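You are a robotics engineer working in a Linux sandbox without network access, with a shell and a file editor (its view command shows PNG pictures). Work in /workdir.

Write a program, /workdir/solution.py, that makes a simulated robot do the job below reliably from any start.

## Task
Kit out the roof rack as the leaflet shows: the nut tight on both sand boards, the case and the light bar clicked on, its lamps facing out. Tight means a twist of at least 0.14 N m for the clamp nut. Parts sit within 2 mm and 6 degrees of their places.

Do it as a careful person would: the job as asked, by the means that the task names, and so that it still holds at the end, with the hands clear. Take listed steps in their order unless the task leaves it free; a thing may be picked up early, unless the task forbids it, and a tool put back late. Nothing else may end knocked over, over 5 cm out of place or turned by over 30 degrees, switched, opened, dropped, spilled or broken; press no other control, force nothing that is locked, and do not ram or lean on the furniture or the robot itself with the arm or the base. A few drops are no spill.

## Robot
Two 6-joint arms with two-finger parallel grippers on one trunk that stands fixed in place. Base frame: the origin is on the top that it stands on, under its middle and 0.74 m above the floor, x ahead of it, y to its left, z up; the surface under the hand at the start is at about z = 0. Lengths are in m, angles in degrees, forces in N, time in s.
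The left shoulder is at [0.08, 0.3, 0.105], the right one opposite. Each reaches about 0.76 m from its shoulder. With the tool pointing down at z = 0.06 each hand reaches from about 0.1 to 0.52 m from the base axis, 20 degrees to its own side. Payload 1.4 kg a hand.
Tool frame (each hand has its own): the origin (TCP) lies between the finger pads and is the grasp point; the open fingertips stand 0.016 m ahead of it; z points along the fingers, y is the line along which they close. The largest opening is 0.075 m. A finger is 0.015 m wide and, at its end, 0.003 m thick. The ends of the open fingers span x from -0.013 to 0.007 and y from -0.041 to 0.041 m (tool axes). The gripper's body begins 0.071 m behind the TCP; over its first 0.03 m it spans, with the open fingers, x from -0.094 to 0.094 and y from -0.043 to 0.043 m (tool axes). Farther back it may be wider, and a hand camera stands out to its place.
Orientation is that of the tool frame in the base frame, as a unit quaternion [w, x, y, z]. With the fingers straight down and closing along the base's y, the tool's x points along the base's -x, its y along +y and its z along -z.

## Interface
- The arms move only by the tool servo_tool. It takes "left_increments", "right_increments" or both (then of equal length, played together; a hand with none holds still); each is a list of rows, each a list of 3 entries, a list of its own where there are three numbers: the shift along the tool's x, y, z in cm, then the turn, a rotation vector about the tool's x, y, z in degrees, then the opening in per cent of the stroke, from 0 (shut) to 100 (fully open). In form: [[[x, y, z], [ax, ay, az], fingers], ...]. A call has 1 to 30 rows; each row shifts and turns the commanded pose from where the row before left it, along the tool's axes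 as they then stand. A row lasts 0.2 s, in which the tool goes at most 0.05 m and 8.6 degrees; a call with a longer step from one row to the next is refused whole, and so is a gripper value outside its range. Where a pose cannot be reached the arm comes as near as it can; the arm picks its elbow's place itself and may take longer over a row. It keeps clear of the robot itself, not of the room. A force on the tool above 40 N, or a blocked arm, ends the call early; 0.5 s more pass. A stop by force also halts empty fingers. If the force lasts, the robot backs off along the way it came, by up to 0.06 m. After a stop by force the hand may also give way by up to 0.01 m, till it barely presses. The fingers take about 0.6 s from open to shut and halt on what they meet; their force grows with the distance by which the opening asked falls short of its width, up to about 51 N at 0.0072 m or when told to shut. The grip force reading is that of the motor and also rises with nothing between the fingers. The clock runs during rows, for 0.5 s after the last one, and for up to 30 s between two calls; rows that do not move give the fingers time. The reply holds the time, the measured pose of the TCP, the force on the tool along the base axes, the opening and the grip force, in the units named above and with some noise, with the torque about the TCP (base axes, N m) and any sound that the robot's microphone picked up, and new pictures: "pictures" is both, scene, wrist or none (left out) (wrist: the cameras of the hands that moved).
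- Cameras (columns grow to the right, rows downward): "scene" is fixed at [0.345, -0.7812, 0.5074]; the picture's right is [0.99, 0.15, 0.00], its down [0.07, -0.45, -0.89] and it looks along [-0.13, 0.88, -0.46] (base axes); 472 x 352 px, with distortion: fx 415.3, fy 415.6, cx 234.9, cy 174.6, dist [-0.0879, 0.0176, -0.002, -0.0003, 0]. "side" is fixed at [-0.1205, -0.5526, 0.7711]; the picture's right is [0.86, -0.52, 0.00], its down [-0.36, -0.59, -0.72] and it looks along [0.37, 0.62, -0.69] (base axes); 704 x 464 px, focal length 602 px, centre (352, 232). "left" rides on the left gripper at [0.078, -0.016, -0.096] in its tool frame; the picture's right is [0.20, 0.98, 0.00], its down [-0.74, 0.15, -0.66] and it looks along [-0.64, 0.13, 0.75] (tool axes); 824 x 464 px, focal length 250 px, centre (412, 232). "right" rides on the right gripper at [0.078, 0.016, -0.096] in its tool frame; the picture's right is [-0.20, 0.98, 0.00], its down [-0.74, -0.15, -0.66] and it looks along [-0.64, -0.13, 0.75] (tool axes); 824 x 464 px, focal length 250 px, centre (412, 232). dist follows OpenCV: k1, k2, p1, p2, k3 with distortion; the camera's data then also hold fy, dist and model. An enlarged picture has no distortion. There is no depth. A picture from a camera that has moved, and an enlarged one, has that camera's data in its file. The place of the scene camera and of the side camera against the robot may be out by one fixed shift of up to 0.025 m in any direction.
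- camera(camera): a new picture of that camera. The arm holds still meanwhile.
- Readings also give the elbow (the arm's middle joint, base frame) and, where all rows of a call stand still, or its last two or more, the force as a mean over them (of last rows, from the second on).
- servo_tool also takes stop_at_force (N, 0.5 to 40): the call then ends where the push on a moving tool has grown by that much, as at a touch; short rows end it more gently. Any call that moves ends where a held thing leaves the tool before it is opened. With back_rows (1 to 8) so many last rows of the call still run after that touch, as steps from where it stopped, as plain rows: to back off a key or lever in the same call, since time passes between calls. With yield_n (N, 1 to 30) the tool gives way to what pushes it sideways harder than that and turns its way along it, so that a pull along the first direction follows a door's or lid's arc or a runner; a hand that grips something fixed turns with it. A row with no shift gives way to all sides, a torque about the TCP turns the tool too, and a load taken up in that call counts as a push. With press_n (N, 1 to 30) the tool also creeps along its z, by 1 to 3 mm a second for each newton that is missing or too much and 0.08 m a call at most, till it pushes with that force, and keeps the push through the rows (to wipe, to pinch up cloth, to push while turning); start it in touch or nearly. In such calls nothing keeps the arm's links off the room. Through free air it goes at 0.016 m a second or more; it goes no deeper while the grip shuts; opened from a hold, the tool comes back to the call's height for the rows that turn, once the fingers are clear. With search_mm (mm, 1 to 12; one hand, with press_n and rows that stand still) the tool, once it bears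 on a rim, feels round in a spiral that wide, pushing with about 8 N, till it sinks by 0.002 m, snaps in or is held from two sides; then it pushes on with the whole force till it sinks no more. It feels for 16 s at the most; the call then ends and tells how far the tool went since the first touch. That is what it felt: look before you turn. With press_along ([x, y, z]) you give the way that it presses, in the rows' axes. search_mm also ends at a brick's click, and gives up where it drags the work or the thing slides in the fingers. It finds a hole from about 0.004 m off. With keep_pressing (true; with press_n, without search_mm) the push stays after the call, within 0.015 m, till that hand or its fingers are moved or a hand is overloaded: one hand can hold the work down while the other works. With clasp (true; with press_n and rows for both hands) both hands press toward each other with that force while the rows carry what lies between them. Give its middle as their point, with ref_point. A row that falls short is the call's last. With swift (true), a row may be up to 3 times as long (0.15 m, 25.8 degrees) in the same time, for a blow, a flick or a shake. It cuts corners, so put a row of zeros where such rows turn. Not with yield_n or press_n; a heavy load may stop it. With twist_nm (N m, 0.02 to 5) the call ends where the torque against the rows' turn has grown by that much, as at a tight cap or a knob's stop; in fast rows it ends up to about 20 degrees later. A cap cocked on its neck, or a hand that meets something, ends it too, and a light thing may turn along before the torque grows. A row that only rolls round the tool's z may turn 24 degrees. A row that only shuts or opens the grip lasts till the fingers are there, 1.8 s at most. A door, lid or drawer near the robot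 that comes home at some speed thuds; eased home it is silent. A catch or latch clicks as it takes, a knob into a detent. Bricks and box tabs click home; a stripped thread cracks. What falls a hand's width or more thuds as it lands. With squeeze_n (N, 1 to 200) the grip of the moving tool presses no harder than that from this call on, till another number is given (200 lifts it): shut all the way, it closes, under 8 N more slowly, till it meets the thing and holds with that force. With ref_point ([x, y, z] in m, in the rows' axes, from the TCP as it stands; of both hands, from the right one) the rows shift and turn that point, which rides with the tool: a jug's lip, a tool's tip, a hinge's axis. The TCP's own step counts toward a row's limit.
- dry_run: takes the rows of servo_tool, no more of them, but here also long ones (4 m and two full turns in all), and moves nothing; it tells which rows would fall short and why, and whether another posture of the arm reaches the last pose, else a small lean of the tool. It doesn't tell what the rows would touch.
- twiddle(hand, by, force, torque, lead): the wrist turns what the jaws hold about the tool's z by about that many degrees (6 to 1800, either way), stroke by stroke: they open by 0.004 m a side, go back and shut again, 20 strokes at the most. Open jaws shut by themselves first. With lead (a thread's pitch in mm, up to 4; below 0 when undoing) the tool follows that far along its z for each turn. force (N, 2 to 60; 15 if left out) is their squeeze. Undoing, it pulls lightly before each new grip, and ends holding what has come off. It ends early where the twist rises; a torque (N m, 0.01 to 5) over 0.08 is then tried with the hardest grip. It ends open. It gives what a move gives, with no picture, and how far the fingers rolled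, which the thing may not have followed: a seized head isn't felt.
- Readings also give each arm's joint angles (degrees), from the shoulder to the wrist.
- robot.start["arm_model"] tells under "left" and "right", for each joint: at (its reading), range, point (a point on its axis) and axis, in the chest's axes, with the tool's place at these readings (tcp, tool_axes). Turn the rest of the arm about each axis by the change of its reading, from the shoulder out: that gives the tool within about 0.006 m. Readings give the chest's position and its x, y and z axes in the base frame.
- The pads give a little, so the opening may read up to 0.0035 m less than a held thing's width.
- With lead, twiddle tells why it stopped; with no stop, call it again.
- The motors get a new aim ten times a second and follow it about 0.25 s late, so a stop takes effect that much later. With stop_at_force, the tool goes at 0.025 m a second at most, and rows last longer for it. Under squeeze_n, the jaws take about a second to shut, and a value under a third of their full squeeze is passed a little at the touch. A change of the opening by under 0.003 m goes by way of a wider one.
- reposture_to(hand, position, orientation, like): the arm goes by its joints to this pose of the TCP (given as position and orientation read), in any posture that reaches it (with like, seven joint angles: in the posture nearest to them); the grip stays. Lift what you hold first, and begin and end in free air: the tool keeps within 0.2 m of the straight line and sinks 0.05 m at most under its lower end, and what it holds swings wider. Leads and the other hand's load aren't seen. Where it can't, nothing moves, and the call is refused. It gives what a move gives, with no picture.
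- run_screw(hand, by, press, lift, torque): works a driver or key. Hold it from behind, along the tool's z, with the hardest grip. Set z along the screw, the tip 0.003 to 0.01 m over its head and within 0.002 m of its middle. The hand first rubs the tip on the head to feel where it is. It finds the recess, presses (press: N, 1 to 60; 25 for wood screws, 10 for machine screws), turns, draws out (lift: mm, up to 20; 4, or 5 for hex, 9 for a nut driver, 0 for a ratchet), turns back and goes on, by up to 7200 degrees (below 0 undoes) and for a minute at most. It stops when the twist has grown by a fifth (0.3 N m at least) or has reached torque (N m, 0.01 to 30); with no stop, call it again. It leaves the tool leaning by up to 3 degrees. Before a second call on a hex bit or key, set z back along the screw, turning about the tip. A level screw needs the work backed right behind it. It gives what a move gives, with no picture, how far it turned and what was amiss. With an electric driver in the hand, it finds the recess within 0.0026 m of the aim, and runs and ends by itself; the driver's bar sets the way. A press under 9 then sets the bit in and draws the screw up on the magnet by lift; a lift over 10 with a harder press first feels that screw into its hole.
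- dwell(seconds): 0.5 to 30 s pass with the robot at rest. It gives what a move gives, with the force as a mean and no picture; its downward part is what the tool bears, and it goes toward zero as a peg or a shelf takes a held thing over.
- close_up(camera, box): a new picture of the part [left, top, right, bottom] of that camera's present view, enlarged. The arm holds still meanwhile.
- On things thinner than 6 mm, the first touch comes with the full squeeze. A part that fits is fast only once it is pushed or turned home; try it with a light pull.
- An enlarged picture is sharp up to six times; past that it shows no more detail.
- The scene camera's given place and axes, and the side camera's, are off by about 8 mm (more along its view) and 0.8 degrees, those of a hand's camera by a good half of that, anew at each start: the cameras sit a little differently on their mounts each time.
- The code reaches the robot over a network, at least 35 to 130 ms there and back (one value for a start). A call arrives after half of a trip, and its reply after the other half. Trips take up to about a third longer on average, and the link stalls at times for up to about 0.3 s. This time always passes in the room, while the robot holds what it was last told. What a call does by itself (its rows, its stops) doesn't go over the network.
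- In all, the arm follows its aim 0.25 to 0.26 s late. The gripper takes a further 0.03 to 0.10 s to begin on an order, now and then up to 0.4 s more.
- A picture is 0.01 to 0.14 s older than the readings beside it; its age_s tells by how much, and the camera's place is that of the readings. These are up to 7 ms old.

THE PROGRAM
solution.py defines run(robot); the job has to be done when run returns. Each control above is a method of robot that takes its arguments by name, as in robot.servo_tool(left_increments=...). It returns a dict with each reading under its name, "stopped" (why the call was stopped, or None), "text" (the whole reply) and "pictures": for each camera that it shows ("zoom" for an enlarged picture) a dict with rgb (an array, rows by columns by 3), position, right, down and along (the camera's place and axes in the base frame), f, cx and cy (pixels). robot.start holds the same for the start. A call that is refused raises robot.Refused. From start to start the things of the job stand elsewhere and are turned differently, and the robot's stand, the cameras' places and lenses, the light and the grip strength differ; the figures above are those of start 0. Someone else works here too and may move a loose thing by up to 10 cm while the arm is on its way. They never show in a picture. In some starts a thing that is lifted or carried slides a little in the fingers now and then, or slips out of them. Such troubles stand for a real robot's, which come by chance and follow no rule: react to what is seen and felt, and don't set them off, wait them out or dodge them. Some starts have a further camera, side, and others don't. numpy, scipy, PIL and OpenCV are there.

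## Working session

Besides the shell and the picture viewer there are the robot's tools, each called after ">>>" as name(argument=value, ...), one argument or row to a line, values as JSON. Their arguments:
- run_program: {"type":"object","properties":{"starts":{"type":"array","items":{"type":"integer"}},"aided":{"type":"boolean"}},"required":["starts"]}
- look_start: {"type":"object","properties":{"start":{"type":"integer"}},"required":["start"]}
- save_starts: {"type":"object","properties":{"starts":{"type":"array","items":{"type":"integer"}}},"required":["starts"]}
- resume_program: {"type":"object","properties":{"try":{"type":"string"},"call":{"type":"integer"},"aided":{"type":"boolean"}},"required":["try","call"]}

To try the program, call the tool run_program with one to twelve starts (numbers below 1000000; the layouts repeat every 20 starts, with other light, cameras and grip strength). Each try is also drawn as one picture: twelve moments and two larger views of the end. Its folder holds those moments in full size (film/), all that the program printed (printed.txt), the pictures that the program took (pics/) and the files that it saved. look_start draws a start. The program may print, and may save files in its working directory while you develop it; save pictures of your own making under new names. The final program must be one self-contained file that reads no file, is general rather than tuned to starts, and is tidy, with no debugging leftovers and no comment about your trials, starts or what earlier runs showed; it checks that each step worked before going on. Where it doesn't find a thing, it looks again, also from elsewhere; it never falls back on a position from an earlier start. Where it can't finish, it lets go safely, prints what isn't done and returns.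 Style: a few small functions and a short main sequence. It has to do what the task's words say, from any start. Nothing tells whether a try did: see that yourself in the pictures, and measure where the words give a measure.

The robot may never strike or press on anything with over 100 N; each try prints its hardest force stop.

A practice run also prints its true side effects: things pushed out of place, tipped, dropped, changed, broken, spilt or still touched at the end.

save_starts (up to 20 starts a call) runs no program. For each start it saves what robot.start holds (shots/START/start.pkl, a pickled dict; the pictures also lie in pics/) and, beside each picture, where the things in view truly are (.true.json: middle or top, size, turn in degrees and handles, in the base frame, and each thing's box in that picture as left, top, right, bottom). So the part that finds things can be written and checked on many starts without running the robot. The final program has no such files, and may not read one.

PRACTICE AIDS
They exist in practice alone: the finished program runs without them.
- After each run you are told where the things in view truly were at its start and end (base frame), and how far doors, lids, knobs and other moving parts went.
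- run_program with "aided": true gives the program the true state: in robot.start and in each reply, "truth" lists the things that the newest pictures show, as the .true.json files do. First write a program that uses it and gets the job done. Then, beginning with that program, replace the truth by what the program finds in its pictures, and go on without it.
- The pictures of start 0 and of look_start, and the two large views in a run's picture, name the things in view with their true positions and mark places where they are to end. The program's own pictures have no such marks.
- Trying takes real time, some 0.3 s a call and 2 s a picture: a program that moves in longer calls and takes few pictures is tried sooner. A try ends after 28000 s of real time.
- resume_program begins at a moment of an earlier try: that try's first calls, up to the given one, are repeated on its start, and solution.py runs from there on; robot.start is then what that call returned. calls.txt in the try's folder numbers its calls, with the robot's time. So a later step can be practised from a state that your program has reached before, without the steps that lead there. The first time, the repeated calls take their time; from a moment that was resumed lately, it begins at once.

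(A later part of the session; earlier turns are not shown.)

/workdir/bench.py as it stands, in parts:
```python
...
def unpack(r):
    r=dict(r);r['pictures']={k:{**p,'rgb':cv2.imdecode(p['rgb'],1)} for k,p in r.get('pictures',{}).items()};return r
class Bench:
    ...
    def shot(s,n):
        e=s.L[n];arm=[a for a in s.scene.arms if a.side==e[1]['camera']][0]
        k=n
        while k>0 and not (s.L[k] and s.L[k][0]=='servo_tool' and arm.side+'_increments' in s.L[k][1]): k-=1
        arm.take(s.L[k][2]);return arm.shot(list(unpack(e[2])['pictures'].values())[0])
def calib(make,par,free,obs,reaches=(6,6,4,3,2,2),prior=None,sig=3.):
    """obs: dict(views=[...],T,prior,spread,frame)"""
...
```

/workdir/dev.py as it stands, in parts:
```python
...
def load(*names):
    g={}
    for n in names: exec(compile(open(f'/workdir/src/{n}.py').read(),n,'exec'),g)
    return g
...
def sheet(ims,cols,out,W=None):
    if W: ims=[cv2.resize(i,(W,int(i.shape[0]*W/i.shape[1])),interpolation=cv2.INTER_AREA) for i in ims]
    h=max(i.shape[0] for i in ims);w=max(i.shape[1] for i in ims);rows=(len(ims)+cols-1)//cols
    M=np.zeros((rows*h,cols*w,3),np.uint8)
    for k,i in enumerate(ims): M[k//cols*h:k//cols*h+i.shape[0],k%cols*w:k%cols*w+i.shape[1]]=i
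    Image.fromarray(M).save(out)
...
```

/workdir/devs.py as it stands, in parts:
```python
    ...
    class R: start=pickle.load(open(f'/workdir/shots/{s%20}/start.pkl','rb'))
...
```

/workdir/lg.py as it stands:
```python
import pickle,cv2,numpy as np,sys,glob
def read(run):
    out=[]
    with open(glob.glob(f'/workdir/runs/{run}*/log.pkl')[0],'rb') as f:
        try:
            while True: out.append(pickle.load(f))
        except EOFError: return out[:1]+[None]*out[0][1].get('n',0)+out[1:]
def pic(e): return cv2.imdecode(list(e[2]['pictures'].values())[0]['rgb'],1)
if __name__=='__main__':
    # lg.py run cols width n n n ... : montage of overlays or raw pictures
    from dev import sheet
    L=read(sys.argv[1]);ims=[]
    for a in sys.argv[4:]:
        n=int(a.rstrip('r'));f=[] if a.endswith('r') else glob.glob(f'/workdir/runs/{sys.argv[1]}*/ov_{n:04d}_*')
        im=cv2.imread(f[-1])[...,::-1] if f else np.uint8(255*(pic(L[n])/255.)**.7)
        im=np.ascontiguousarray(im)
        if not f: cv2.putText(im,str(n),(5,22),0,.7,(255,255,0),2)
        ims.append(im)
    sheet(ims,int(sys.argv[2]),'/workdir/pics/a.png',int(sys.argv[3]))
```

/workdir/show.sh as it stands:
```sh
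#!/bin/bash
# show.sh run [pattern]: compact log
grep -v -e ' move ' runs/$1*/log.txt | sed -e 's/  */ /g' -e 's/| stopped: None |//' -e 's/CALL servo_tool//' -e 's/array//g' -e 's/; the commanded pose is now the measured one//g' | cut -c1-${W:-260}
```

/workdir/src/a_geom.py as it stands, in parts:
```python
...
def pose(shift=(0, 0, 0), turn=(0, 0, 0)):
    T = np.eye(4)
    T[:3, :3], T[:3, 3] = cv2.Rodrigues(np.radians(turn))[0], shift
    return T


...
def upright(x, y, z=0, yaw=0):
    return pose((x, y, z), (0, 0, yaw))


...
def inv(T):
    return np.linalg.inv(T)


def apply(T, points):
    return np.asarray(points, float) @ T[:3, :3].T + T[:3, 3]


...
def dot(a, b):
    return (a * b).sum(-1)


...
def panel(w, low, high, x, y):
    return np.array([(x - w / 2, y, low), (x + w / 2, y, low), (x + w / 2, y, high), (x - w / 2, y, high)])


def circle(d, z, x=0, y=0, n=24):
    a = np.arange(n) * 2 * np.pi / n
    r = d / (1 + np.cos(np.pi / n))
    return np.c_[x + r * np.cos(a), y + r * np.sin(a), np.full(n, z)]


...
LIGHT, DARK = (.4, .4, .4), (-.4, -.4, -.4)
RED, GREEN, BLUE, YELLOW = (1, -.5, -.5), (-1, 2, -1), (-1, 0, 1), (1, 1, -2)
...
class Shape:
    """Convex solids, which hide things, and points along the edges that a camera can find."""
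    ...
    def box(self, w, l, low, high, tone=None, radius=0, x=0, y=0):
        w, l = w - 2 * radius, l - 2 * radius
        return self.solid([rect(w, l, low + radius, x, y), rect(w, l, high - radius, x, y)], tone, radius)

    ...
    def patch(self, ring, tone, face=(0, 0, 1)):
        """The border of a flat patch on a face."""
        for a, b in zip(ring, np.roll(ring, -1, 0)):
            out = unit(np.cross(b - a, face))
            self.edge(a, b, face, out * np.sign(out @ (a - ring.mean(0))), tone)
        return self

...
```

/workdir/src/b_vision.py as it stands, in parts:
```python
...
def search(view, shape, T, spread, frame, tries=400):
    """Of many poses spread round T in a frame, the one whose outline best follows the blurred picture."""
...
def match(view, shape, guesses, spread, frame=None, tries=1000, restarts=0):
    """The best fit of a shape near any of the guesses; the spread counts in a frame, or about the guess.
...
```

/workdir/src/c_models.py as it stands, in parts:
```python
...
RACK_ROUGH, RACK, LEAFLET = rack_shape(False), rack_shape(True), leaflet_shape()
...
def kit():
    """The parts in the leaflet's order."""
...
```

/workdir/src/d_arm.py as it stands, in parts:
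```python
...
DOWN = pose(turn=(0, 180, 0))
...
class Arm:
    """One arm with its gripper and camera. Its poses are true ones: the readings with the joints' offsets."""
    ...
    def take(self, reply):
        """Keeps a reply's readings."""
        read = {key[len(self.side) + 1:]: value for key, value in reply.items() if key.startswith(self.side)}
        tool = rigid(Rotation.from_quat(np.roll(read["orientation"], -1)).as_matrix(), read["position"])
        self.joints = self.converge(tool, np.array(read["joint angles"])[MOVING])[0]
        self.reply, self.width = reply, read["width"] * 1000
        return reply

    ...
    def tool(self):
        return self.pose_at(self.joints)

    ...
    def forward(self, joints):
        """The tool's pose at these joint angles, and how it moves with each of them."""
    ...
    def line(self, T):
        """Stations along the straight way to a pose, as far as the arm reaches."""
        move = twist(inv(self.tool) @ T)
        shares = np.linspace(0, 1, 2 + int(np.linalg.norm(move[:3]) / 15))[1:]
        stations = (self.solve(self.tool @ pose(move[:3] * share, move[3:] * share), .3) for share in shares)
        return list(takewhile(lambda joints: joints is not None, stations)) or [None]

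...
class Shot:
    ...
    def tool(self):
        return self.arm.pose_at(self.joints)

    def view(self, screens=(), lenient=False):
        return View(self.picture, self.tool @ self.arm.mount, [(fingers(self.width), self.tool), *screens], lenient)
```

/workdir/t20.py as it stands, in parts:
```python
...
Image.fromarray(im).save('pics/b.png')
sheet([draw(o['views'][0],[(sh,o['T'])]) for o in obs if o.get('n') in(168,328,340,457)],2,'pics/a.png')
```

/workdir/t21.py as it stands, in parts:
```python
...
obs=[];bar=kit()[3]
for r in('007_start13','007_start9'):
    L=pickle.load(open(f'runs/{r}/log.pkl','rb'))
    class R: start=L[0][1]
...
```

>>> run_program(
  starts=[0],
)

```text
start 0: the program ran to its end; ended at 119 s after 1200 calls; force stops 0; side effects: none; picture: runs/020_start0/film.png
truly, at the start (base frame, m): sand board middle [0.297, 0.311, 0.017], turned -18.0 degrees; sand board middle [0.279, 0.256, 0.017], turned -18.0 degrees; model jerry can middle [0.447, -0.009, 0.024], turned 104.0 degrees; model jerry can middle [0.393, -0.25, 0.024], turned -67.0 degrees; model extinguisher middle [0.501, -0.27, 0.022], turned -62.0 degrees; model cool box middle [0.327, -0.2, 0.016], turned -1.0 degrees; clamp nut middle [0.122, 0.054, 0.006], turned 157.0 degrees; model cargo case middle [0.245, -0.274, 0.015], turned -170.0 degrees; light bar middle [0.457, 0.157, 0.011], turned -169.0 degrees; board rest middle [0.288, 0.283, 0.007], turned -18.0 degrees; spur gear middle [0.351, 0.422, 0.02], turned -90.0 degrees; output gear middle [0.275, 0.422, 0.027], turned -90.0 degrees; gear block middle [0.313, 0.46, 0.006], turned -90.0 degrees; input gear middle [0.351, 0.498, 0.032], turned -90.0 degrees; idler gear middle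 [0.275, 0.498, 0.027], turned -90.0 degrees; thumb nut middle [0.423, 0.53, 0.006], turned -90.0 degrees
truly, at the end (base frame, m): sand board middle [0.297, 0.311, 0.017], turned -18.0 degrees; sand board middle [0.279, 0.256, 0.017], turned -18.0 degrees; model jerry can middle [0.447, -0.009, 0.024], turned 104.0 degrees; model jerry can middle [0.393, -0.25, 0.024], turned -67.0 degrees; model extinguisher middle [0.501, -0.27, 0.022], turned -62.0 degrees; model cool box middle [0.327, -0.2, 0.016], turned -1.0 degrees; clamp nut middle [0.122, 0.054, 0.006], turned 157.0 degrees; model cargo case middle [0.245, -0.274, 0.015], turned -170.0 degrees; light bar middle [0.457, 0.157, 0.011], turned -169.0 degrees; board rest middle [0.288, 0.283, 0.007], turned -18.0 degrees; spur gear middle [0.351, 0.422, 0.02], turned -90.0 degrees; output gear middle [0.275, 0.422, 0.027], turned -90.0 degrees; gear block middle [0.313, 0.46, 0.006], turned -90.0 degrees; input gear middle [0.351, 0.498, 0.032], turned -90.0 degrees; idler gear middle [0.275, 0.498, 0.027], turned -90.0 degrees; thumb nut middle [0.423, 0.53, 0.006], turned -90.0 degrees
```

```bash
cd /workdir && python3 - <<'EOF'
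import pickle,re,collections,numpy as np
D=pickle.load(open('runs/020_start0/dry.pkl','rb'))
c=collections.Counter(re.sub(r'[-\d.]+','#',d[5])[:260] for d in D)
for k,v in c.most_common(9): print(v,repr(k))
print(D[1][5]);
EOF
```

```text
819 'every row is in reach'
136 "right hand would fall short: row # (row #: the arm would meet the robot's body; short by # m and # degrees; no clear posture reaches the last pose from here; it does with the tool turned by [#, #, #] degrees about the base axes)"
74 "right hand would fall short: row # (row #: the arm would meet the robot's body; short by # m and # degrees; no clear posture reaches the last pose from here)"
39 "left hand would fall short: row # (row #: the arm would meet the robot's body; short by # m and # degrees; no clear posture reaches the last pose from here; it does with the tool turned by [#, #, #] degrees about the base axes)"
28 "right hand would fall short: row #, # (row #: the arm would meet the robot's body; short by # m and # degrees; no clear posture reaches the last pose from here; it does with the tool turned by [#, #, #] degrees about the base axes)"
23 "left hand would fall short: row # (row #: the arm would meet the robot's body; short by # m and # degrees; no clear posture reaches the last pose from here)"
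20 "right hand would fall short: row # (row #: the arm would meet the robot's body; short by # m and # degrees; another posture of the arm reaches the last pose)"
18 "right hand would fall short: row #, # (row #: the arm would meet the robot's body; short by # m and # degrees; no clear posture reaches the last pose from here)"
13 "left hand would fall short: row # (row #: the arm would meet the robot's body; short by # m and # degrees; another posture of the arm reaches the last pose)"
every row is in reach
```

```bash
cd /workdir && cat > t24.py <<'EOF'
from devs import *
import re
import matplotlib; matplotlib.use('Agg'); import matplotlib.pyplot as plt
D=pickle.load(open('runs/020_start0/dry.pkl','rb'));R=[]
for side,par,T,q,n,txt in D:
    rows=re.search(r'fall short: row ([\d, ]+) \(',txt);rows=[int(x) for x in rows[1].split(',')] if rows else []
    if rows and rows!=[n]: continue
    if 'another posture' in txt: continue
    R.append((side,np.array(par),T,q,bool(rows)))
pickle.dump(R,open('dry2.pkl','wb'))
P=np.array([r[1] for r in R]);Q=np.array([r[3] for r in R]);bad=np.array([r[4] for r in R]);T=np.array([r[2] for r in R])
B=T[:,:3,3]-100*T[:,:3,2];far=np.linalg.norm(B[:,:2],axis=1)>240
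fig,ax=plt.subplots(2,3,figsize=(17,10));ax=ax.ravel();col=np.where(bad,'r','g')
base=np.array([(60,-300) if r[0]=='right' else (60,300) for r in R]);rb=np.linalg.norm(B[:,:2]-base,axis=1)
for a,(x,y,m,t) in zip(ax,[(Q[:,2],P[:,3],far,'elbow,roll'),(rb,P[:,3],far,'r body,roll'),(rb,P[:,2],far,'r body, z'),(B[:,0],-np.abs(B[:,1]),~far,'body xy'),(np.linalg.norm(B[:,:2],axis=1),P[:,2],~far,'trunk d, z'),(P[:,1],P[:,4],far,'r, lean')]):
    a.scatter(x[m],y[m],c=col[m],s=14);a.set_title(t);a.grid()
plt.tight_layout();plt.savefig('pics/a.png',dpi=85)
EOF
python3 t24.py
```

```text
Traceback (most recent call last):
  File "/workdir/t24.py", line 3, in <module>
    import matplotlib; matplotlib.use('Agg'); import matplotlib.pyplot as plt
    ^^^^^^^^^^^^^^^^^
ModuleNotFoundError: No module named 'matplotlib'
```

View /workdir/pics/a.png

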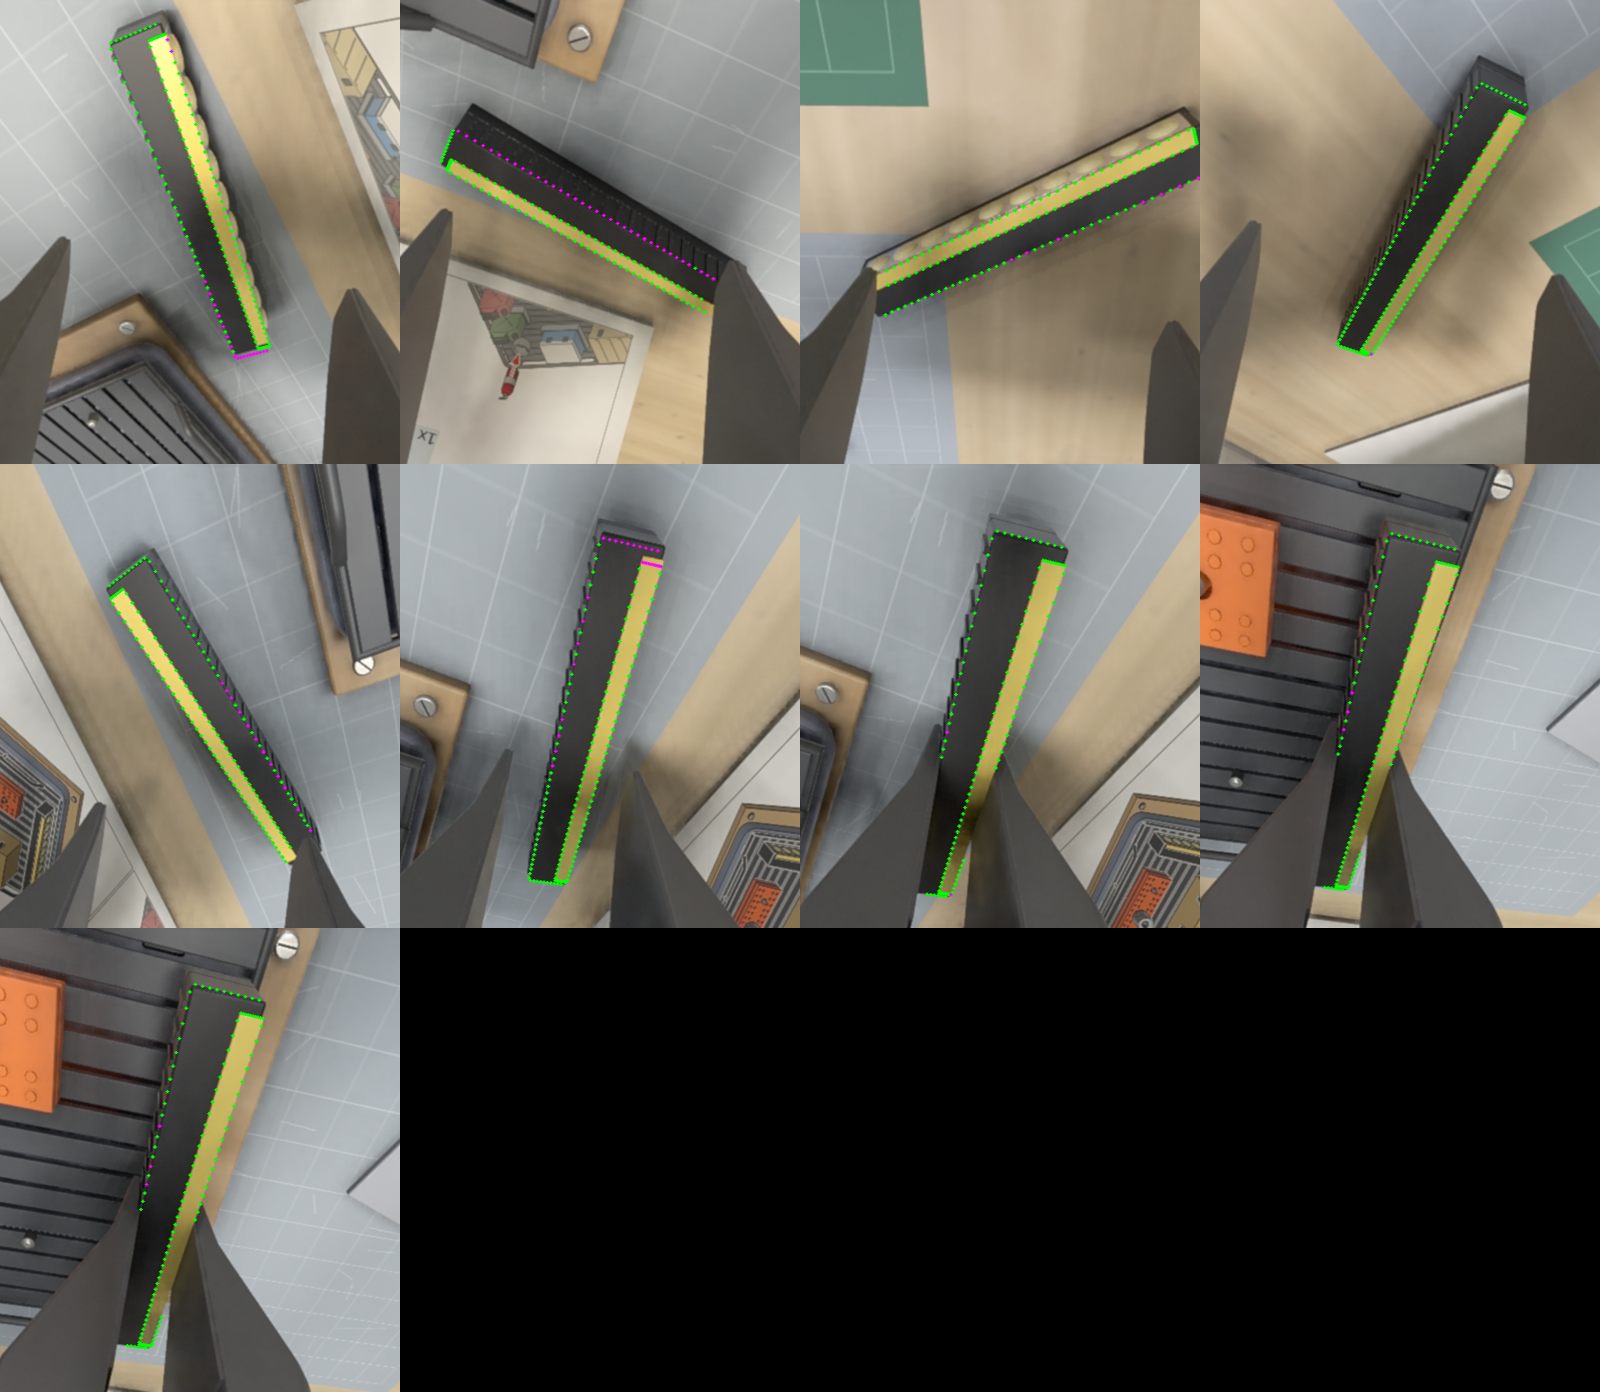

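```bash
cd /workdir && cat >> devs.py <<'EOF'
def scatter(x,y,bad,title,W=560,H=400):
    im=np.full((H,W,3),255,np.uint8);x0,x1,y0,y1=x.min(),x.max(),y.min(),y.max()
    f=lambda a,b:(int(40+(a-x0)/(x1-x0)*(W-50)),int(H-25-(b-y0)/(y1-y0)*(H-45)))
    for v in np.linspace(x0,x1,7): cv2.line(im,f(v,y0),f(v,y1),(220,)*3);cv2.putText(im,f'{v:.0f}',(f(v,y0)[0]-15,H-8),0,.4,(0,0,0))
    for v in np.linspace(y0,y1,7): cv2.line(im,f(x0,v),f(x1,v),(220,)*3);cv2.putText(im,f'{v:.0f}',(2,f(x0,v)[1]+4),0,.4,(0,0,0))
    for a,b,c in zip(x,y,bad): cv2.circle(im,f(a,b),3,(230,0,0) if c else (0,170,0),-1)
    cv2.putText(im,title,(50,14),0,.5,(0,0,0));return im
EOF
python3 - <<'EOF'
s=open('/workdir/t24.py').read()
s=s.replace("import matplotlib; matplotlib.use('Agg'); import matplotlib.pyplot as plt\n","").replace("fig,ax=plt.subplots(2,3,figsize=(17,10));ax=ax.ravel();col=np.where(bad,'r','g')","ax=range(6);ims=[]")
s=s.replace("a.scatter(x[m],y[m],c=col[m],s=14);a.set_title(t);a.grid()","ims.append(scatter(x[m],y[m],bad[m],t))").replace("plt.tight_layout();plt.savefig('pics/a.png',dpi=85)","sheet(ims,3,'pics/a.png')")
open('/workdir/t24.py','w').write(s)
EOF
python3 t24.py
```

```text
(no output)
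```

View /workdir/pics/a.png

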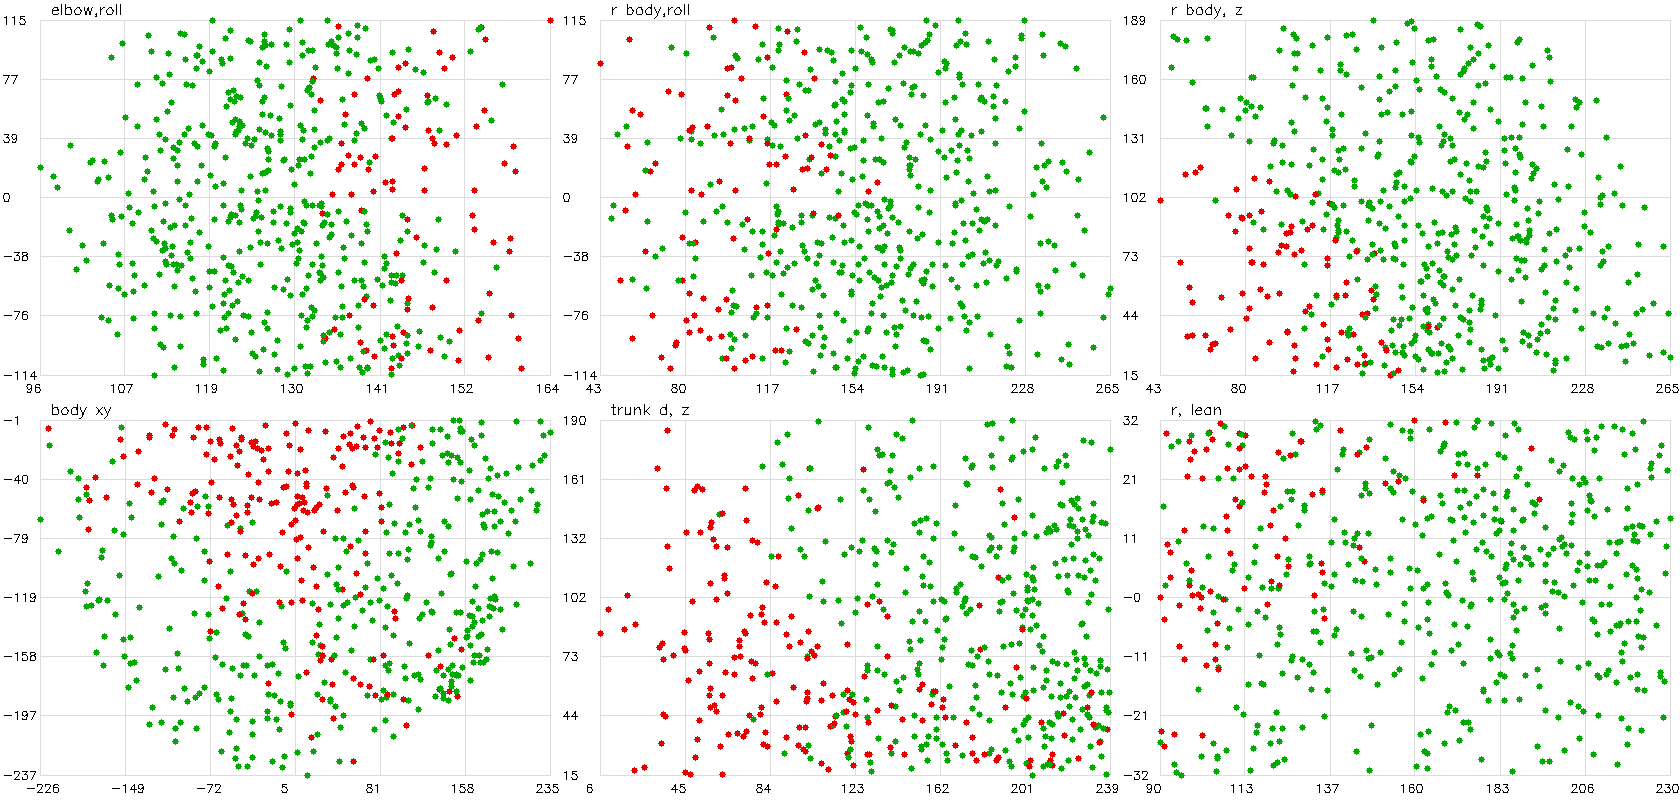

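```bash
cd /workdir && cat > t25.py <<'EOF'
from devs import *
from scipy.optimize import minimize
R=pickle.load(open('dry2.pkl','rb'))
class Rb: start=pickle.load(open('/workdir/shots/0/start.pkl','rb'))
A={h:Arm(Rb,h) for h in('left','right')}
bad=np.array([r[4] for r in R]);T=np.array([r[2] for r in R]);sg=np.array([1 if r[0]=='right' else -1 for r in R])
def joints_xyz(arm,q):
    M=np.eye(4);P=[]
    for i,(p,a) in enumerate(zip(arm.points,arm.axes)):
        P.append(apply(M,p));t=pose(turn=a*(q[i]-arm.zero[i]));t[:3,3]=p-t[:3,:3]@p;M=M@t
    return np.array(P)
J=np.array([joints_xyz(A[r[0]],r[3]) for r in R])
def seg(p,a,b):
    d=b-a;t=np.clip(dot(p-a,d)/dot(d,d),0,1);return np.linalg.norm(p-a-t[...,None]*d,axis=-1)
P0=dict(c_x=85,c_y=16,c_z=-105,c_r=30, b_x=-5,b_z=-95,b_r=50, e_x=-70,e_z=-80,e_r=35, f_y=35,f_z=0,f_r=10, g_x=-40,g_y=50,g_z=-65,g_r=20, w_x=-44,w_z=-170,w_r=45,
  B_h=100,B_r=45,U_r=35,T_h=70,T_r=50,P_x=-150,P_r=30,S_r=45)
def gaps(p):
    pts=[(p['c_x'],p['c_y'],p['c_z'],p['c_r']),(p['b_x'],0,p['b_z'],p['b_r']),(p['e_x'],0,p['e_z'],p['e_r']),(0,p['f_y'],p['f_z'],p['f_r']),(0,-p['f_y'],p['f_z'],p['f_r']),(p['g_x'],p['g_y'],p['g_z'],p['g_r']),(p['g_x'],-p['g_y'],p['g_z'],p['g_r']),(p['w_x'],0,p['w_z'],p['w_r'])]
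    out=[]
    for x,y,z,r in pts:
        w=T[:,:3,3]+T[:,:3,0]*x+T[:,:3,1]*(y*sg)[:,None]+T[:,:3,2]*z
        b=J[:,0]*(1,1,0)
        out.append([seg(w,b,b+(0,0,p['B_h']))-r-p['B_r'],seg(w,J[:,1],J[:,2])-r-p['U_r'],np.linalg.norm(w-J[:,1],axis=1)-r-p['S_r'],seg(w,np.zeros(3),np.array([0,0,p['T_h']]))-r-p['T_r'],seg(w,np.array([0,0,90.]),np.array([p['P_x'],0,500]))-r-p['P_r']])
    return np.array(out)
K=list(P0);x0=np.array([P0[k] for k in K],float)
def loss(x,s):
    g=gaps(dict(zip(K,x))).reshape(-1,len(R));d=-s*np.logaddexp.reduce(-g/s,0)
    return np.minimum(np.logaddexp(0,np.where(bad,d,-d)/s),6+0.05*np.abs(d)/s).sum()+((x-x0)**2).sum()/2/20**2
x=x0
for s in(8,4,2.5): x=minimize(loss,x,args=(s,),method='L-BFGS-B',options=dict(maxiter=120)).x
p=dict(zip(K,x));print({k:round(v) for k,v in p.items()});g=gaps(p);d=g.min((0,1))
print('bad with gap>0',np.sort(d[bad])[-14:],'\ngood with gap<0',np.sort(d[~bad])[:14])
w=g.reshape(-1,len(R)).argmin(0)[bad&(d>-25)];print(np.bincount(w,minlength=40).reshape(8,5))
for i in np.flatnonzero(bad&(d>4)): print(R[i][0],R[i][1],T[i,:3,3],round(d[i]),np.unravel_index(g[...,i].argmin(),(8,5)))
EOF
python3 t25.py
```

```text
{'c_x': 86, 'c_y': 19, 'c_z': -128, 'c_r': 16, 'b_x': -33, 'b_z': -97, 'b_r': 68, 'e_x': -70, 'e_z': -83, 'e_r': 33, 'f_y': 43, 'f_z': -28, 'f_r': 11, 'g_x': -85, 'g_y': 58, 'g_z': -81, 'g_r': 22, 'w_x': -48, 'w_z': -204, 'w_r': 77, 'B_h': 73, 'B_r': 69, 'U_r': 44, 'T_h': 54, 'T_r': 62, 'P_x': -130, 'P_r': 17, 'S_r': 49}
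bad with gap>0 [ 3.8  4.4  5.   6.9  7.2 10.4 11.1 13.6 13.8 17.4 20.8 23.6 26.2 27.1] 
good with gap<0 [-18.5  -8.4  -7.   -6.   -5.8  -5.8  -4.3  -3.3  -3.2  -2.7  -2.7  -2.   -1.5  -1.2]
[[ 3 24  7  0 18]
 [ 0  0 23  2  6]
 [ 0  0  0  1  2]
 [ 4  0  9  5  4]
 [ 4  0  8  4  1]
 [ 0  0  0  3  6]
 [ 0  0  1  4  2]
 [ 0  0  1  0 15]]
right [ 78.1 129.4  52.3  95.3 -24.5] [  86.6 -173.3   52.3] 10 (np.int64(6), np.int64(3))
right [ 51.7 118.7  37.2  58.2 -16.6] [ 133.5 -206.8   37.2] 14 (np.int64(3), np.int64(0))
right [-50.7  96.9  27.4 -35.8 -11.2] [ 121.2 -374.9   27.4] 4 (np.int64(4), np.int64(0))
right [ 60.1 131.8  40.8 100.7 -27.2] [ 125.6 -185.7   40.8] 27 (np.int64(3), np.int64(0))
right [ 132.2  419.2   45.5 -105.8    3.1] [-221.8   10.5   45.5] 24 (np.int64(7), np.int64(4))
right [ 84.3 161.3  48.1  68.7  22.7] [  75.9 -139.4   48.1] 7 (np.int64(1), np.int64(2))
right [ 65.3 137.6  52.5  38.  -11.4] [ 117.4 -174.9   52.5] 26 (np.int64(0), np.int64(1))
right [ 56.9 125.   34.6  22.  -29.9] [ 128.2 -195.3   34.6] 17 (np.int64(0), np.int64(1))
right [ 60.8 128.3  25.2  38.2 -15.7] [ 122.5 -187.9   25.2] 21 (np.int64(0), np.int64(1))
right [ 44.1  94.1  52.   -9.9 -24.6] [ 127.5 -234.4   52. ] 7 (np.int64(0), np.int64(1))
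right [ 101.4  145.9   59.8 -114.5   -3.4] [  31.  -156.9   59.8] 5 (np.int64(6), np.int64(2))
right [ 83.7 153.   25.7  82.1   6.8] [  76.7 -147.8   25.7] 14 (np.int64(1), np.int64(2))
left [132.3 300.4  40.8 -89.6 -20.5] [-142.2   77.9   40.8] 11 (np.int64(7), np.int64(4))
```

```bash
cd /workdir && cat > t25.py <<'EOF'
from devs import *
from scipy.optimize import minimize
R=pickle.load(open('dry2.pkl','rb'))
R=[r for r in R if not (r[4] and r[1][0]>40 and r[1][1]<165 and r[1][4]<0) and r[2][0,3]>-130]
class Rb: start=pickle.load(open('/workdir/shots/0/start.pkl','rb'))
A={h:Arm(Rb,h) for h in('left','right')}
for q in([-17.3,-34.4,151.5,59.8,90.6,98.7],[-18.2,-36.6,144.2,69.0,90.1,98.3],[-17.6,-35.3,149.3,62.8,90.6,98.3]): R.append(('right',np.zeros(5),A['right'].forward(np.array(q))[0],np.array(q),q[2]>150))
bad=np.array([r[4] for r in R]);T=np.array([r[2] for r in R]);sg=np.array([1 if r[0]=='right' else -1 for r in R])
def joints_xyz(arm,q):
    M=np.eye(4);P=[]
    for i,(p,a) in enumerate(zip(arm.points,arm.axes)):
        P.append(apply(M,p));t=pose(turn=a*(q[i]-arm.zero[i]));t[:3,3]=p-t[:3,:3]@p;M=M@t
    return np.array(P)
J=np.array([joints_xyz(A[r[0]],r[3]) for r in R])
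def seg(p,a,b):
    d=b-a;t=np.clip(dot(p-a,d)/dot(d,d),0,1);return np.linalg.norm(p-a-t[...,None]*d,axis=-1)
P0=dict(c_x=86,c_y=19,c_z=-120,c_r=20, b_x=-33,b_z=-97,b_r=68, f_y=40,f_z=-20,f_r=12, g_x=-85,g_y=58,g_z=-81,g_r=22, w_x=-48,w_z=-200,w_r=75,
  B_h=73,B_r=69,U_r=46,T_h=54,T_r=62,P_x=-130,P_r=20)
def gaps(p):
    pts=[(p['c_x'],p['c_y'],p['c_z'],p['c_r']),(p['b_x'],0,p['b_z'],p['b_r']),(0,p['f_y'],p['f_z'],p['f_r']),(0,-p['f_y'],p['f_z'],p['f_r']),(p['g_x'],p['g_y'],p['g_z'],p['g_r']),(p['g_x'],-p['g_y'],p['g_z'],p['g_r']),(p['w_x'],0,p['w_z'],p['w_r'])]
    out=[]
    for x,y,z,r in pts:
        w=T[:,:3,3]+T[:,:3,0]*x+T[:,:3,1]*(y*sg)[:,None]+T[:,:3,2]*z
        b=J[:,0]*(1,1,0)
        out.append([seg(w,b,b+(0,0,p['B_h']))-r-p['B_r'],seg(w,J[:,1],J[:,2])-r-p['U_r'],seg(w,np.zeros(3),np.array([0,0,p['T_h']]))-r-p['T_r'],seg(w,np.array([0,0,90.]),np.array([p['P_x'],0,500]))-r-p['P_r']])
    return np.array(out)
K=list(P0);x0=np.array([P0[k] for k in K],float)
def loss(x,s):
    g=gaps(dict(zip(K,x))).reshape(-1,len(R));d=-s*np.logaddexp.reduce(-g/s,0)
    return (np.minimum(np.logaddexp(0,np.where(bad,d,-d)/s),6+0.05*np.abs(d)/s)*np.where(bad,1.5,1)).sum()+((x-x0)**2).sum()/2/20**2
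x=x0
for s in(5,3,2): x=minimize(loss,x,args=(s,),method='L-BFGS-B',options=dict(maxiter=120)).x
p=dict(zip(K,x));print({k:round(v) for k,v in p.items()});g=gaps(p);d=g.min((0,1))
print('bad with gap>0',np.sort(d[bad])[-14:],'\ngood with gap<0',np.sort(d[~bad])[:14],d[-3:])
w=g.reshape(-1,len(R)).argmin(0)[bad&(d>-25)];print(np.bincount(w,minlength=28).reshape(7,4))
for i in np.flatnonzero(bad&(d>4)): print(R[i][0],R[i][1],T[i,:3,3],round(d[i]),np.unravel_index(g[...,i].argmin(),(7,4)))
EOF
python3 t25.py; cat t15.py
```

```text
{'c_x': 83, 'c_y': 19, 'c_z': -143, 'c_r': 20, 'b_x': -32, 'b_z': -103, 'b_r': 71, 'f_y': 41, 'f_z': -35, 'f_r': 18, 'g_x': -89, 'g_y': 52, 'g_z': -61, 'g_r': 14, 'w_x': -36, 'w_z': -186, 'w_r': 71, 'B_h': 56, 'B_r': 68, 'U_r': 46, 'T_h': 47, 'T_r': 60, 'P_x': -117, 'P_r': 19}
bad with gap>0 [ 0.2  0.5  0.5  0.5  0.9  1.8  1.9  2.   2.9  4.1  5.6  6.4  8.8 13.8] 
good with gap<0 [-6.8 -6.3 -6.2 -5.4 -3.8 -2.8 -2.2 -1.6 -1.5 -1.4 -1.2 -1.1 -1.1 -0.7] [-8.7  0.8 -6.3]
[[ 0 27  0 15]
 [ 0 17  0  8]
 [ 2  9  0  5]
 [ 2 14  3  1]
 [ 0  0  2  6]
 [ 0  0  4  2]
 [ 0  1  0 11]]
right [ 84.3 161.3  48.1  68.7  22.7] [  75.9 -139.4   48.1] 6 (np.int64(1), np.int64(1))
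right [ 83.7 153.   25.7  82.1   6.8] [  76.7 -147.8   25.7] 14 (np.int64(1), np.int64(1))
left [108.8 140.2  29.5 -48.2   0.5] [ 14.8 167.4  29.5] 6 (np.int64(4), np.int64(2))
left [-25.1 113.2 103.4 110.5   1.5] [162.4 348.  103.4] 4 (np.int64(2), np.int64(1))
left [ 90.  190.5  46.4  89.5  -3.8] [ 59.9 109.6  46.4] 9 (np.int64(5), np.int64(2))
from devs import *
import sys
cal=pickle.load(open('cal9.pkl','rb'))
NAME={'first':'sand board','second':'sand board','clamp':'clamp nut','light':'light bar','cargo':'model cargo case','cool':'model cool box','green':'model jerry can','red':'model jerry can','extinguisher':'model extinguisher'}
def setup(s):
    arms,S=survey_shots(s);sc=Scene(arms);sc.rack=cal[s][0];tr=truth(s)
    [setattr(a,"offsets",o) for a,o in zip(arms,cal[s][1])];sc.find_leaflets(S);sc.spot(S,[])
    for p in sc.parts:
        c=[t for t in tr if t['name']==NAME[p.name.split()[0]]]
        if not c: continue
        t=c[-1 if p.name[:3] in('sec','red') else 0]
        p.pose=upright(*np.array(t['centre'][:2])*1000,t['foot_top_z'][0]*1000,t['yaw']+{'light':90,'green':180,'red':180}.get(p.name.split()[0],0))
    return sc
if __name__=='__main__':
  for s in map(int,sys.argv[1:]):
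    sc=setup(s);print(s,twist(sc.rack)[[0,1,5]])
    for p in sc.parts:
        if p.pose is None: continue
        t=time.time();goals=[sc.rack@p.place@upright(0,0,0,y) for y in p.turns];pl=plan_move(sc,p,goals);o=''
        if pl.arm and pl.goal[2,3]<1: o='stop'+str(twist(pl.goal)[[0,1,5]])
        if not(o or pl.score<19): p.pose,p.done=goals[0],True;continue
        print(f'   {p.name[:9]:9} {twist(p.pose)[[0,1,5]]}',o,f'{pl.score:.1f}',pl.arm and pl.arm.side,pl.arm and round(tilt_of(pl.grasp@DOWN)),round(time.time()-t,1))
        p.pose,p.done=goals[0],True
```

```bash
cd /workdir && df -h . | tail -1; for r in 016 017 018; do echo $r; W=200 ./show.sh $r | awk '/MOUNT clamp/,/MOUNT light/' | grep -E "twist_nm|measure|rack|squeeze|press" | sed -e 's/.*measure share \([0-9.]*\) n [0-9]* /  m \1 /' -e "s/ t [0-9.]* / /" -e "s/'press_n': 3, //" | cut -c1-170 | tail -32; done
```

```text
/dev/vda        252G  2.4G   79G   3% /
016
017
  m 0.82 [119.6 53.7 1.3 0.1 0.1 2.1] True
  m 0.35 [116.9 57.5 1.2 -0.1 -0.1 1.7] False
018
  m 0.79 [119.2 52.5 1.5 -0.7 0.4 1.8] True
  m 0.81 [119.3 52.6 1.7 -1. 0.3 1.5] True
[168|58s] rack share 0.87 n 621 [-0.5 -0.9 1.5 -0.4 -0.2 0.1]
[173|75s] rack share 0.85 n 583 [-0.7 -1. 1.4 -0.3 -0.3 0.1]
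[179|99s]  {'press_n': 5} [([0.2889, 0.0307, 0.0723], [0.9, -2.3, 6.5], 0.06, -91.2)]  
[184|114s] rack share 0.94 n 626 [-1.6 -0.8 0.2 -0.4 0.2 0.3]
  m 0.88 [284.3 38.1 51.8 -0.4 -0.4 -60.4] True
[190|129s]  {'twist_nm': 0.35} [([0.2872, 0.0302, 0.0733], [-0.2, -4.7, 7.2], 0.1, -98.6)]  
  m 0.87 [284.5 38.6 51.2 -0.1 -0.1 -60.8] True
[200|148s]  {'twist_nm': 0.35} [([0.2877, 0.0303, 0.0685], [-0.3, -1.6, 7.5], 0.11, -99.4)]  
  m 0.88 [284.5 38.4 50.5 -0.2 -0.3 -61.1] True
[209|167s]  {'twist_nm': 0.35} [([0.288, 0.0305, 0.0719], [1.1, -4.7, 7.9], 0.08, -99.4)]  
  m 0.91 [284.4 38.5 49.9 -0. -0.2 -61.2] True
[219|188s]  {'twist_nm': 0.35} [([0.2881, 0.0305, 0.0695], [0.7, -4.4, 8.4], 0.1, -99.8)]  
  m 0.87 [284.9 38.4 49.7 -0.1 -0.2 -61.3] True
[229|214s]  {'twist_nm': 0.35} [([0.288, 0.0301, 0.0689], [0.2, -5.2, 7.8], 0.07, -99.8)]  
  m 0.86 [284.5 38.4 48.7 0.1 -0.1 -61.7] True
[238|236s]  {'twist_nm': 0.35} [([0.2885, 0.0305, 0.0694], [0.1, -4.1, 7.0], 0.11, -99.3)]  
  m 0.88 [284.3 38.4 48.3 -0.2 0.1 -61.7] True
[247|258s]  {'twist_nm': 0.35} [([0.288, 0.0305, 0.0697], [1.1, -4.5, 9.6], 0.11, -100.0)]  
  m 0.88 [284.5 38.5 47.5 -0.1 -0. -61.7] True
[256|285s]  {'twist_nm': 0.35} [([0.2882, 0.0302, 0.0671], [0.1, -4.4, 7.6], 0.09, -99.7)]  
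  m 0.91 [284.4 38.5 46.8 0. -0.2 -61.7] True
[266|312s]  {'twist_nm': 0.35} [([0.2883, 0.0302, 0.0673], [-0.3, -3.1, 6.9], 0.13, -99.7)]  
  m 0.94 [284.7 38.2 46.4 -0.1 -0.4 -61.7] True
[276|343s]  {'twist_nm': 0.35} [([0.2879, 0.0303, 0.0675], [-1.8, -1.1, 7.1], 0.18, -99.3)]  
  m 0.92 [284.6 38.5 45.8 -0. -0.2 -61.9] True
[285|386s]  {'twist_nm': 0.35} [([0.288, 0.0294, 0.0658], [-3.7, 4.1, -2.3], -0.26, -35.5)] | stopped: stopped in row 12 (left hand): the torque grew by the amount asked 
  m 0.94 [284.3 38.7 45.6 0.2 -0.3 -61.6] True
[294|414s]  {'twist_nm': 0.35} [([0.2912, 0.0317, 0.0632], [2.8, -2.7, 1.4], -0.24, 96.3)] | stopped: stopped in row 2 (left hand): the torque grew by the amount asked | 
[297|421s] rack share 0.93 n 527 [-1.8 -1.6 0.4 -0.3 0.3 0.1]
  m 0.90 [283.6 38. 45.9 -0. 0. -60.6] True
```

```bash
cd /workdir && python3 - <<'EOF'
import cv2,glob
from dev import sheet
ims=[cv2.imread(glob.glob(f'runs/019*/ov_{n:04d}_*')[-1])[:,172:652,::-1] for n in(398,400,407,418,442,444,454,467)]
sheet(ims,4,'pics/a.png')
EOF
```

```text
(no output)
```

View /workdir/pics/a.png

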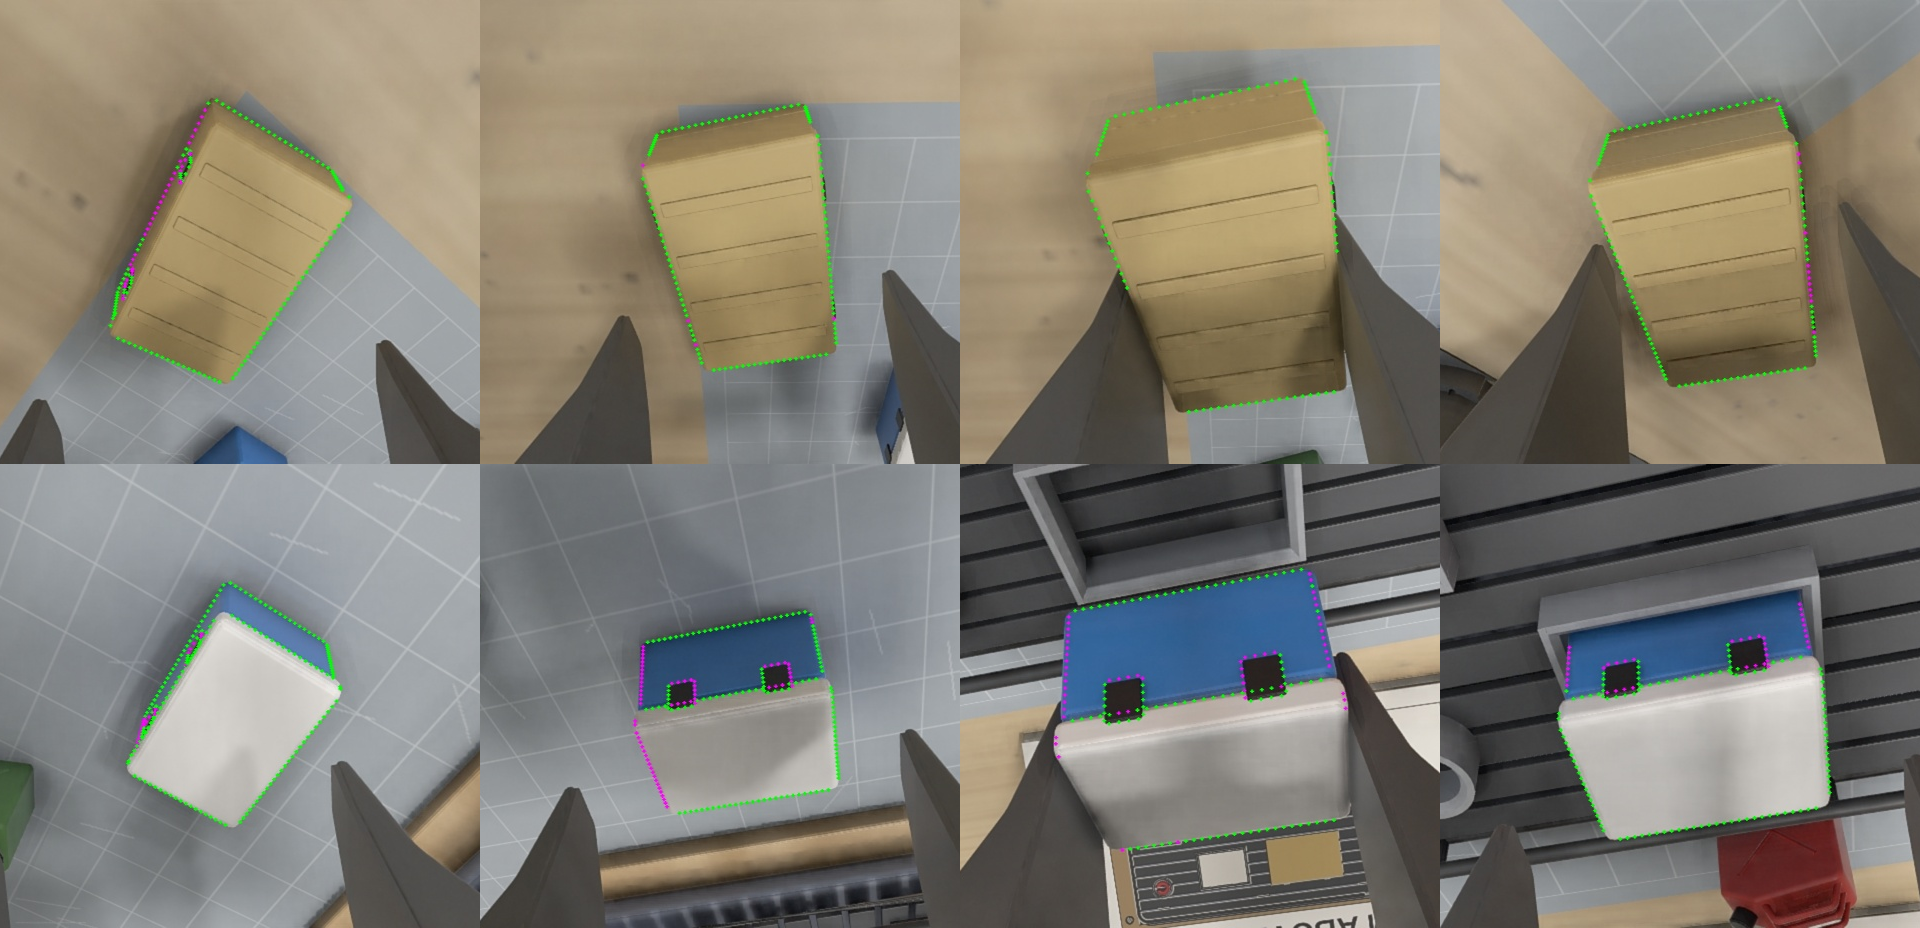

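```bash
cd /workdir && cat > t26.py <<'EOF'
from bench import *
def make(p):
    s=Shape(1.5).box(p['l'],p['w'],p['z0'],27,BLUE,p['r']).box(p['L'],p['W'],p['z'],p['H'],LIGHT,p['R'])
    for x in(-1,1): s.patch(panel(p['kw'],p['k0'],p['k1'],x*p['kx'],-p['ky']),DARK,(0,-1,0))
    return s
par=dict(l=42.6,w=30.8,z0=0,r=1.2,L=45,W=33,z=25.4,H=32.3,R=2.2,kw=6.2,k0=19.5,k1=28.5,kx=11,ky=16.6)
obs=[];P=kit()[5];sp=np.array([8,8,3,1.5,1.5,2])
for r in('007_start13','007_start9'):
    L=pickle.load(open(f'runs/{r}/log.pkl','rb'))
    class R: start=L[0][1]
    A={h:Arm(R,h) for h in('left','right')}
    for i,(t,o) in enumerate(L):
        if not isinstance(t,tuple) or t[0]!='model cool box': continue
        h=t[1];A[h].take(L[i-1][1]);v=A[h].shot(o['pictures']['zoom']).view();c=np.array(t[2]['centre'])*1000
        T0=upright(c[0],c[1],0,t[2]['yaw']);f=match(v,P.shape,[T0],(8,8,3,.8,.8,1.5),restarts=60);print(round(f.share,2),end=' ')
        obs.append(dict(views=[v],T=f.pose,prior=T0,spread=sp))
B=Bench('019',439);sc=B.scene
for n in(442,444,448,452,454,460,467):
    sh=B.shot(n);T0=upright(319,-199,0,-2) if n<450 else sh.tool@inv(pose((0,-5.5,30.5),(11.3,-11,90))@DOWN) if n<465 else upright(362,-20.7,30,-90.7)
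    v=sh.view([(RACK,sc.rack)] if n>465 else []);f=match(v,P.shape,[T0],(3,3,3,1,1,2),restarts=60);print(round(f.share,2),end=' ');obs.append(dict(views=[v],T=f.pose,prior=T0,spread=sp))
par=calib(make,par,[k for k in par if k not in('H',)],obs,reaches=(4,4,3,3,2,2,1.5),prior={'L':(45,.1)},sig=1)
EOF
python3 t26.py
```

```text
0.98 0.94 0.84 0.84 0.95 0.74 0.56 0.73 0.72 0.71 0.76 rms 0.211 share 0.894 l=43.67(0.15) w=31.28(0.20) z0=0.31(0.19) r=1.81(0.33) L=44.96(0.09) W=33.09(0.08) z=25.40(0.27) R=1.97(0.24) kw=5.92(0.05) k0=20.13(0.19) k1=28.37(0.21) kx=10.93(0.04) ky=16.67(0.08)
```

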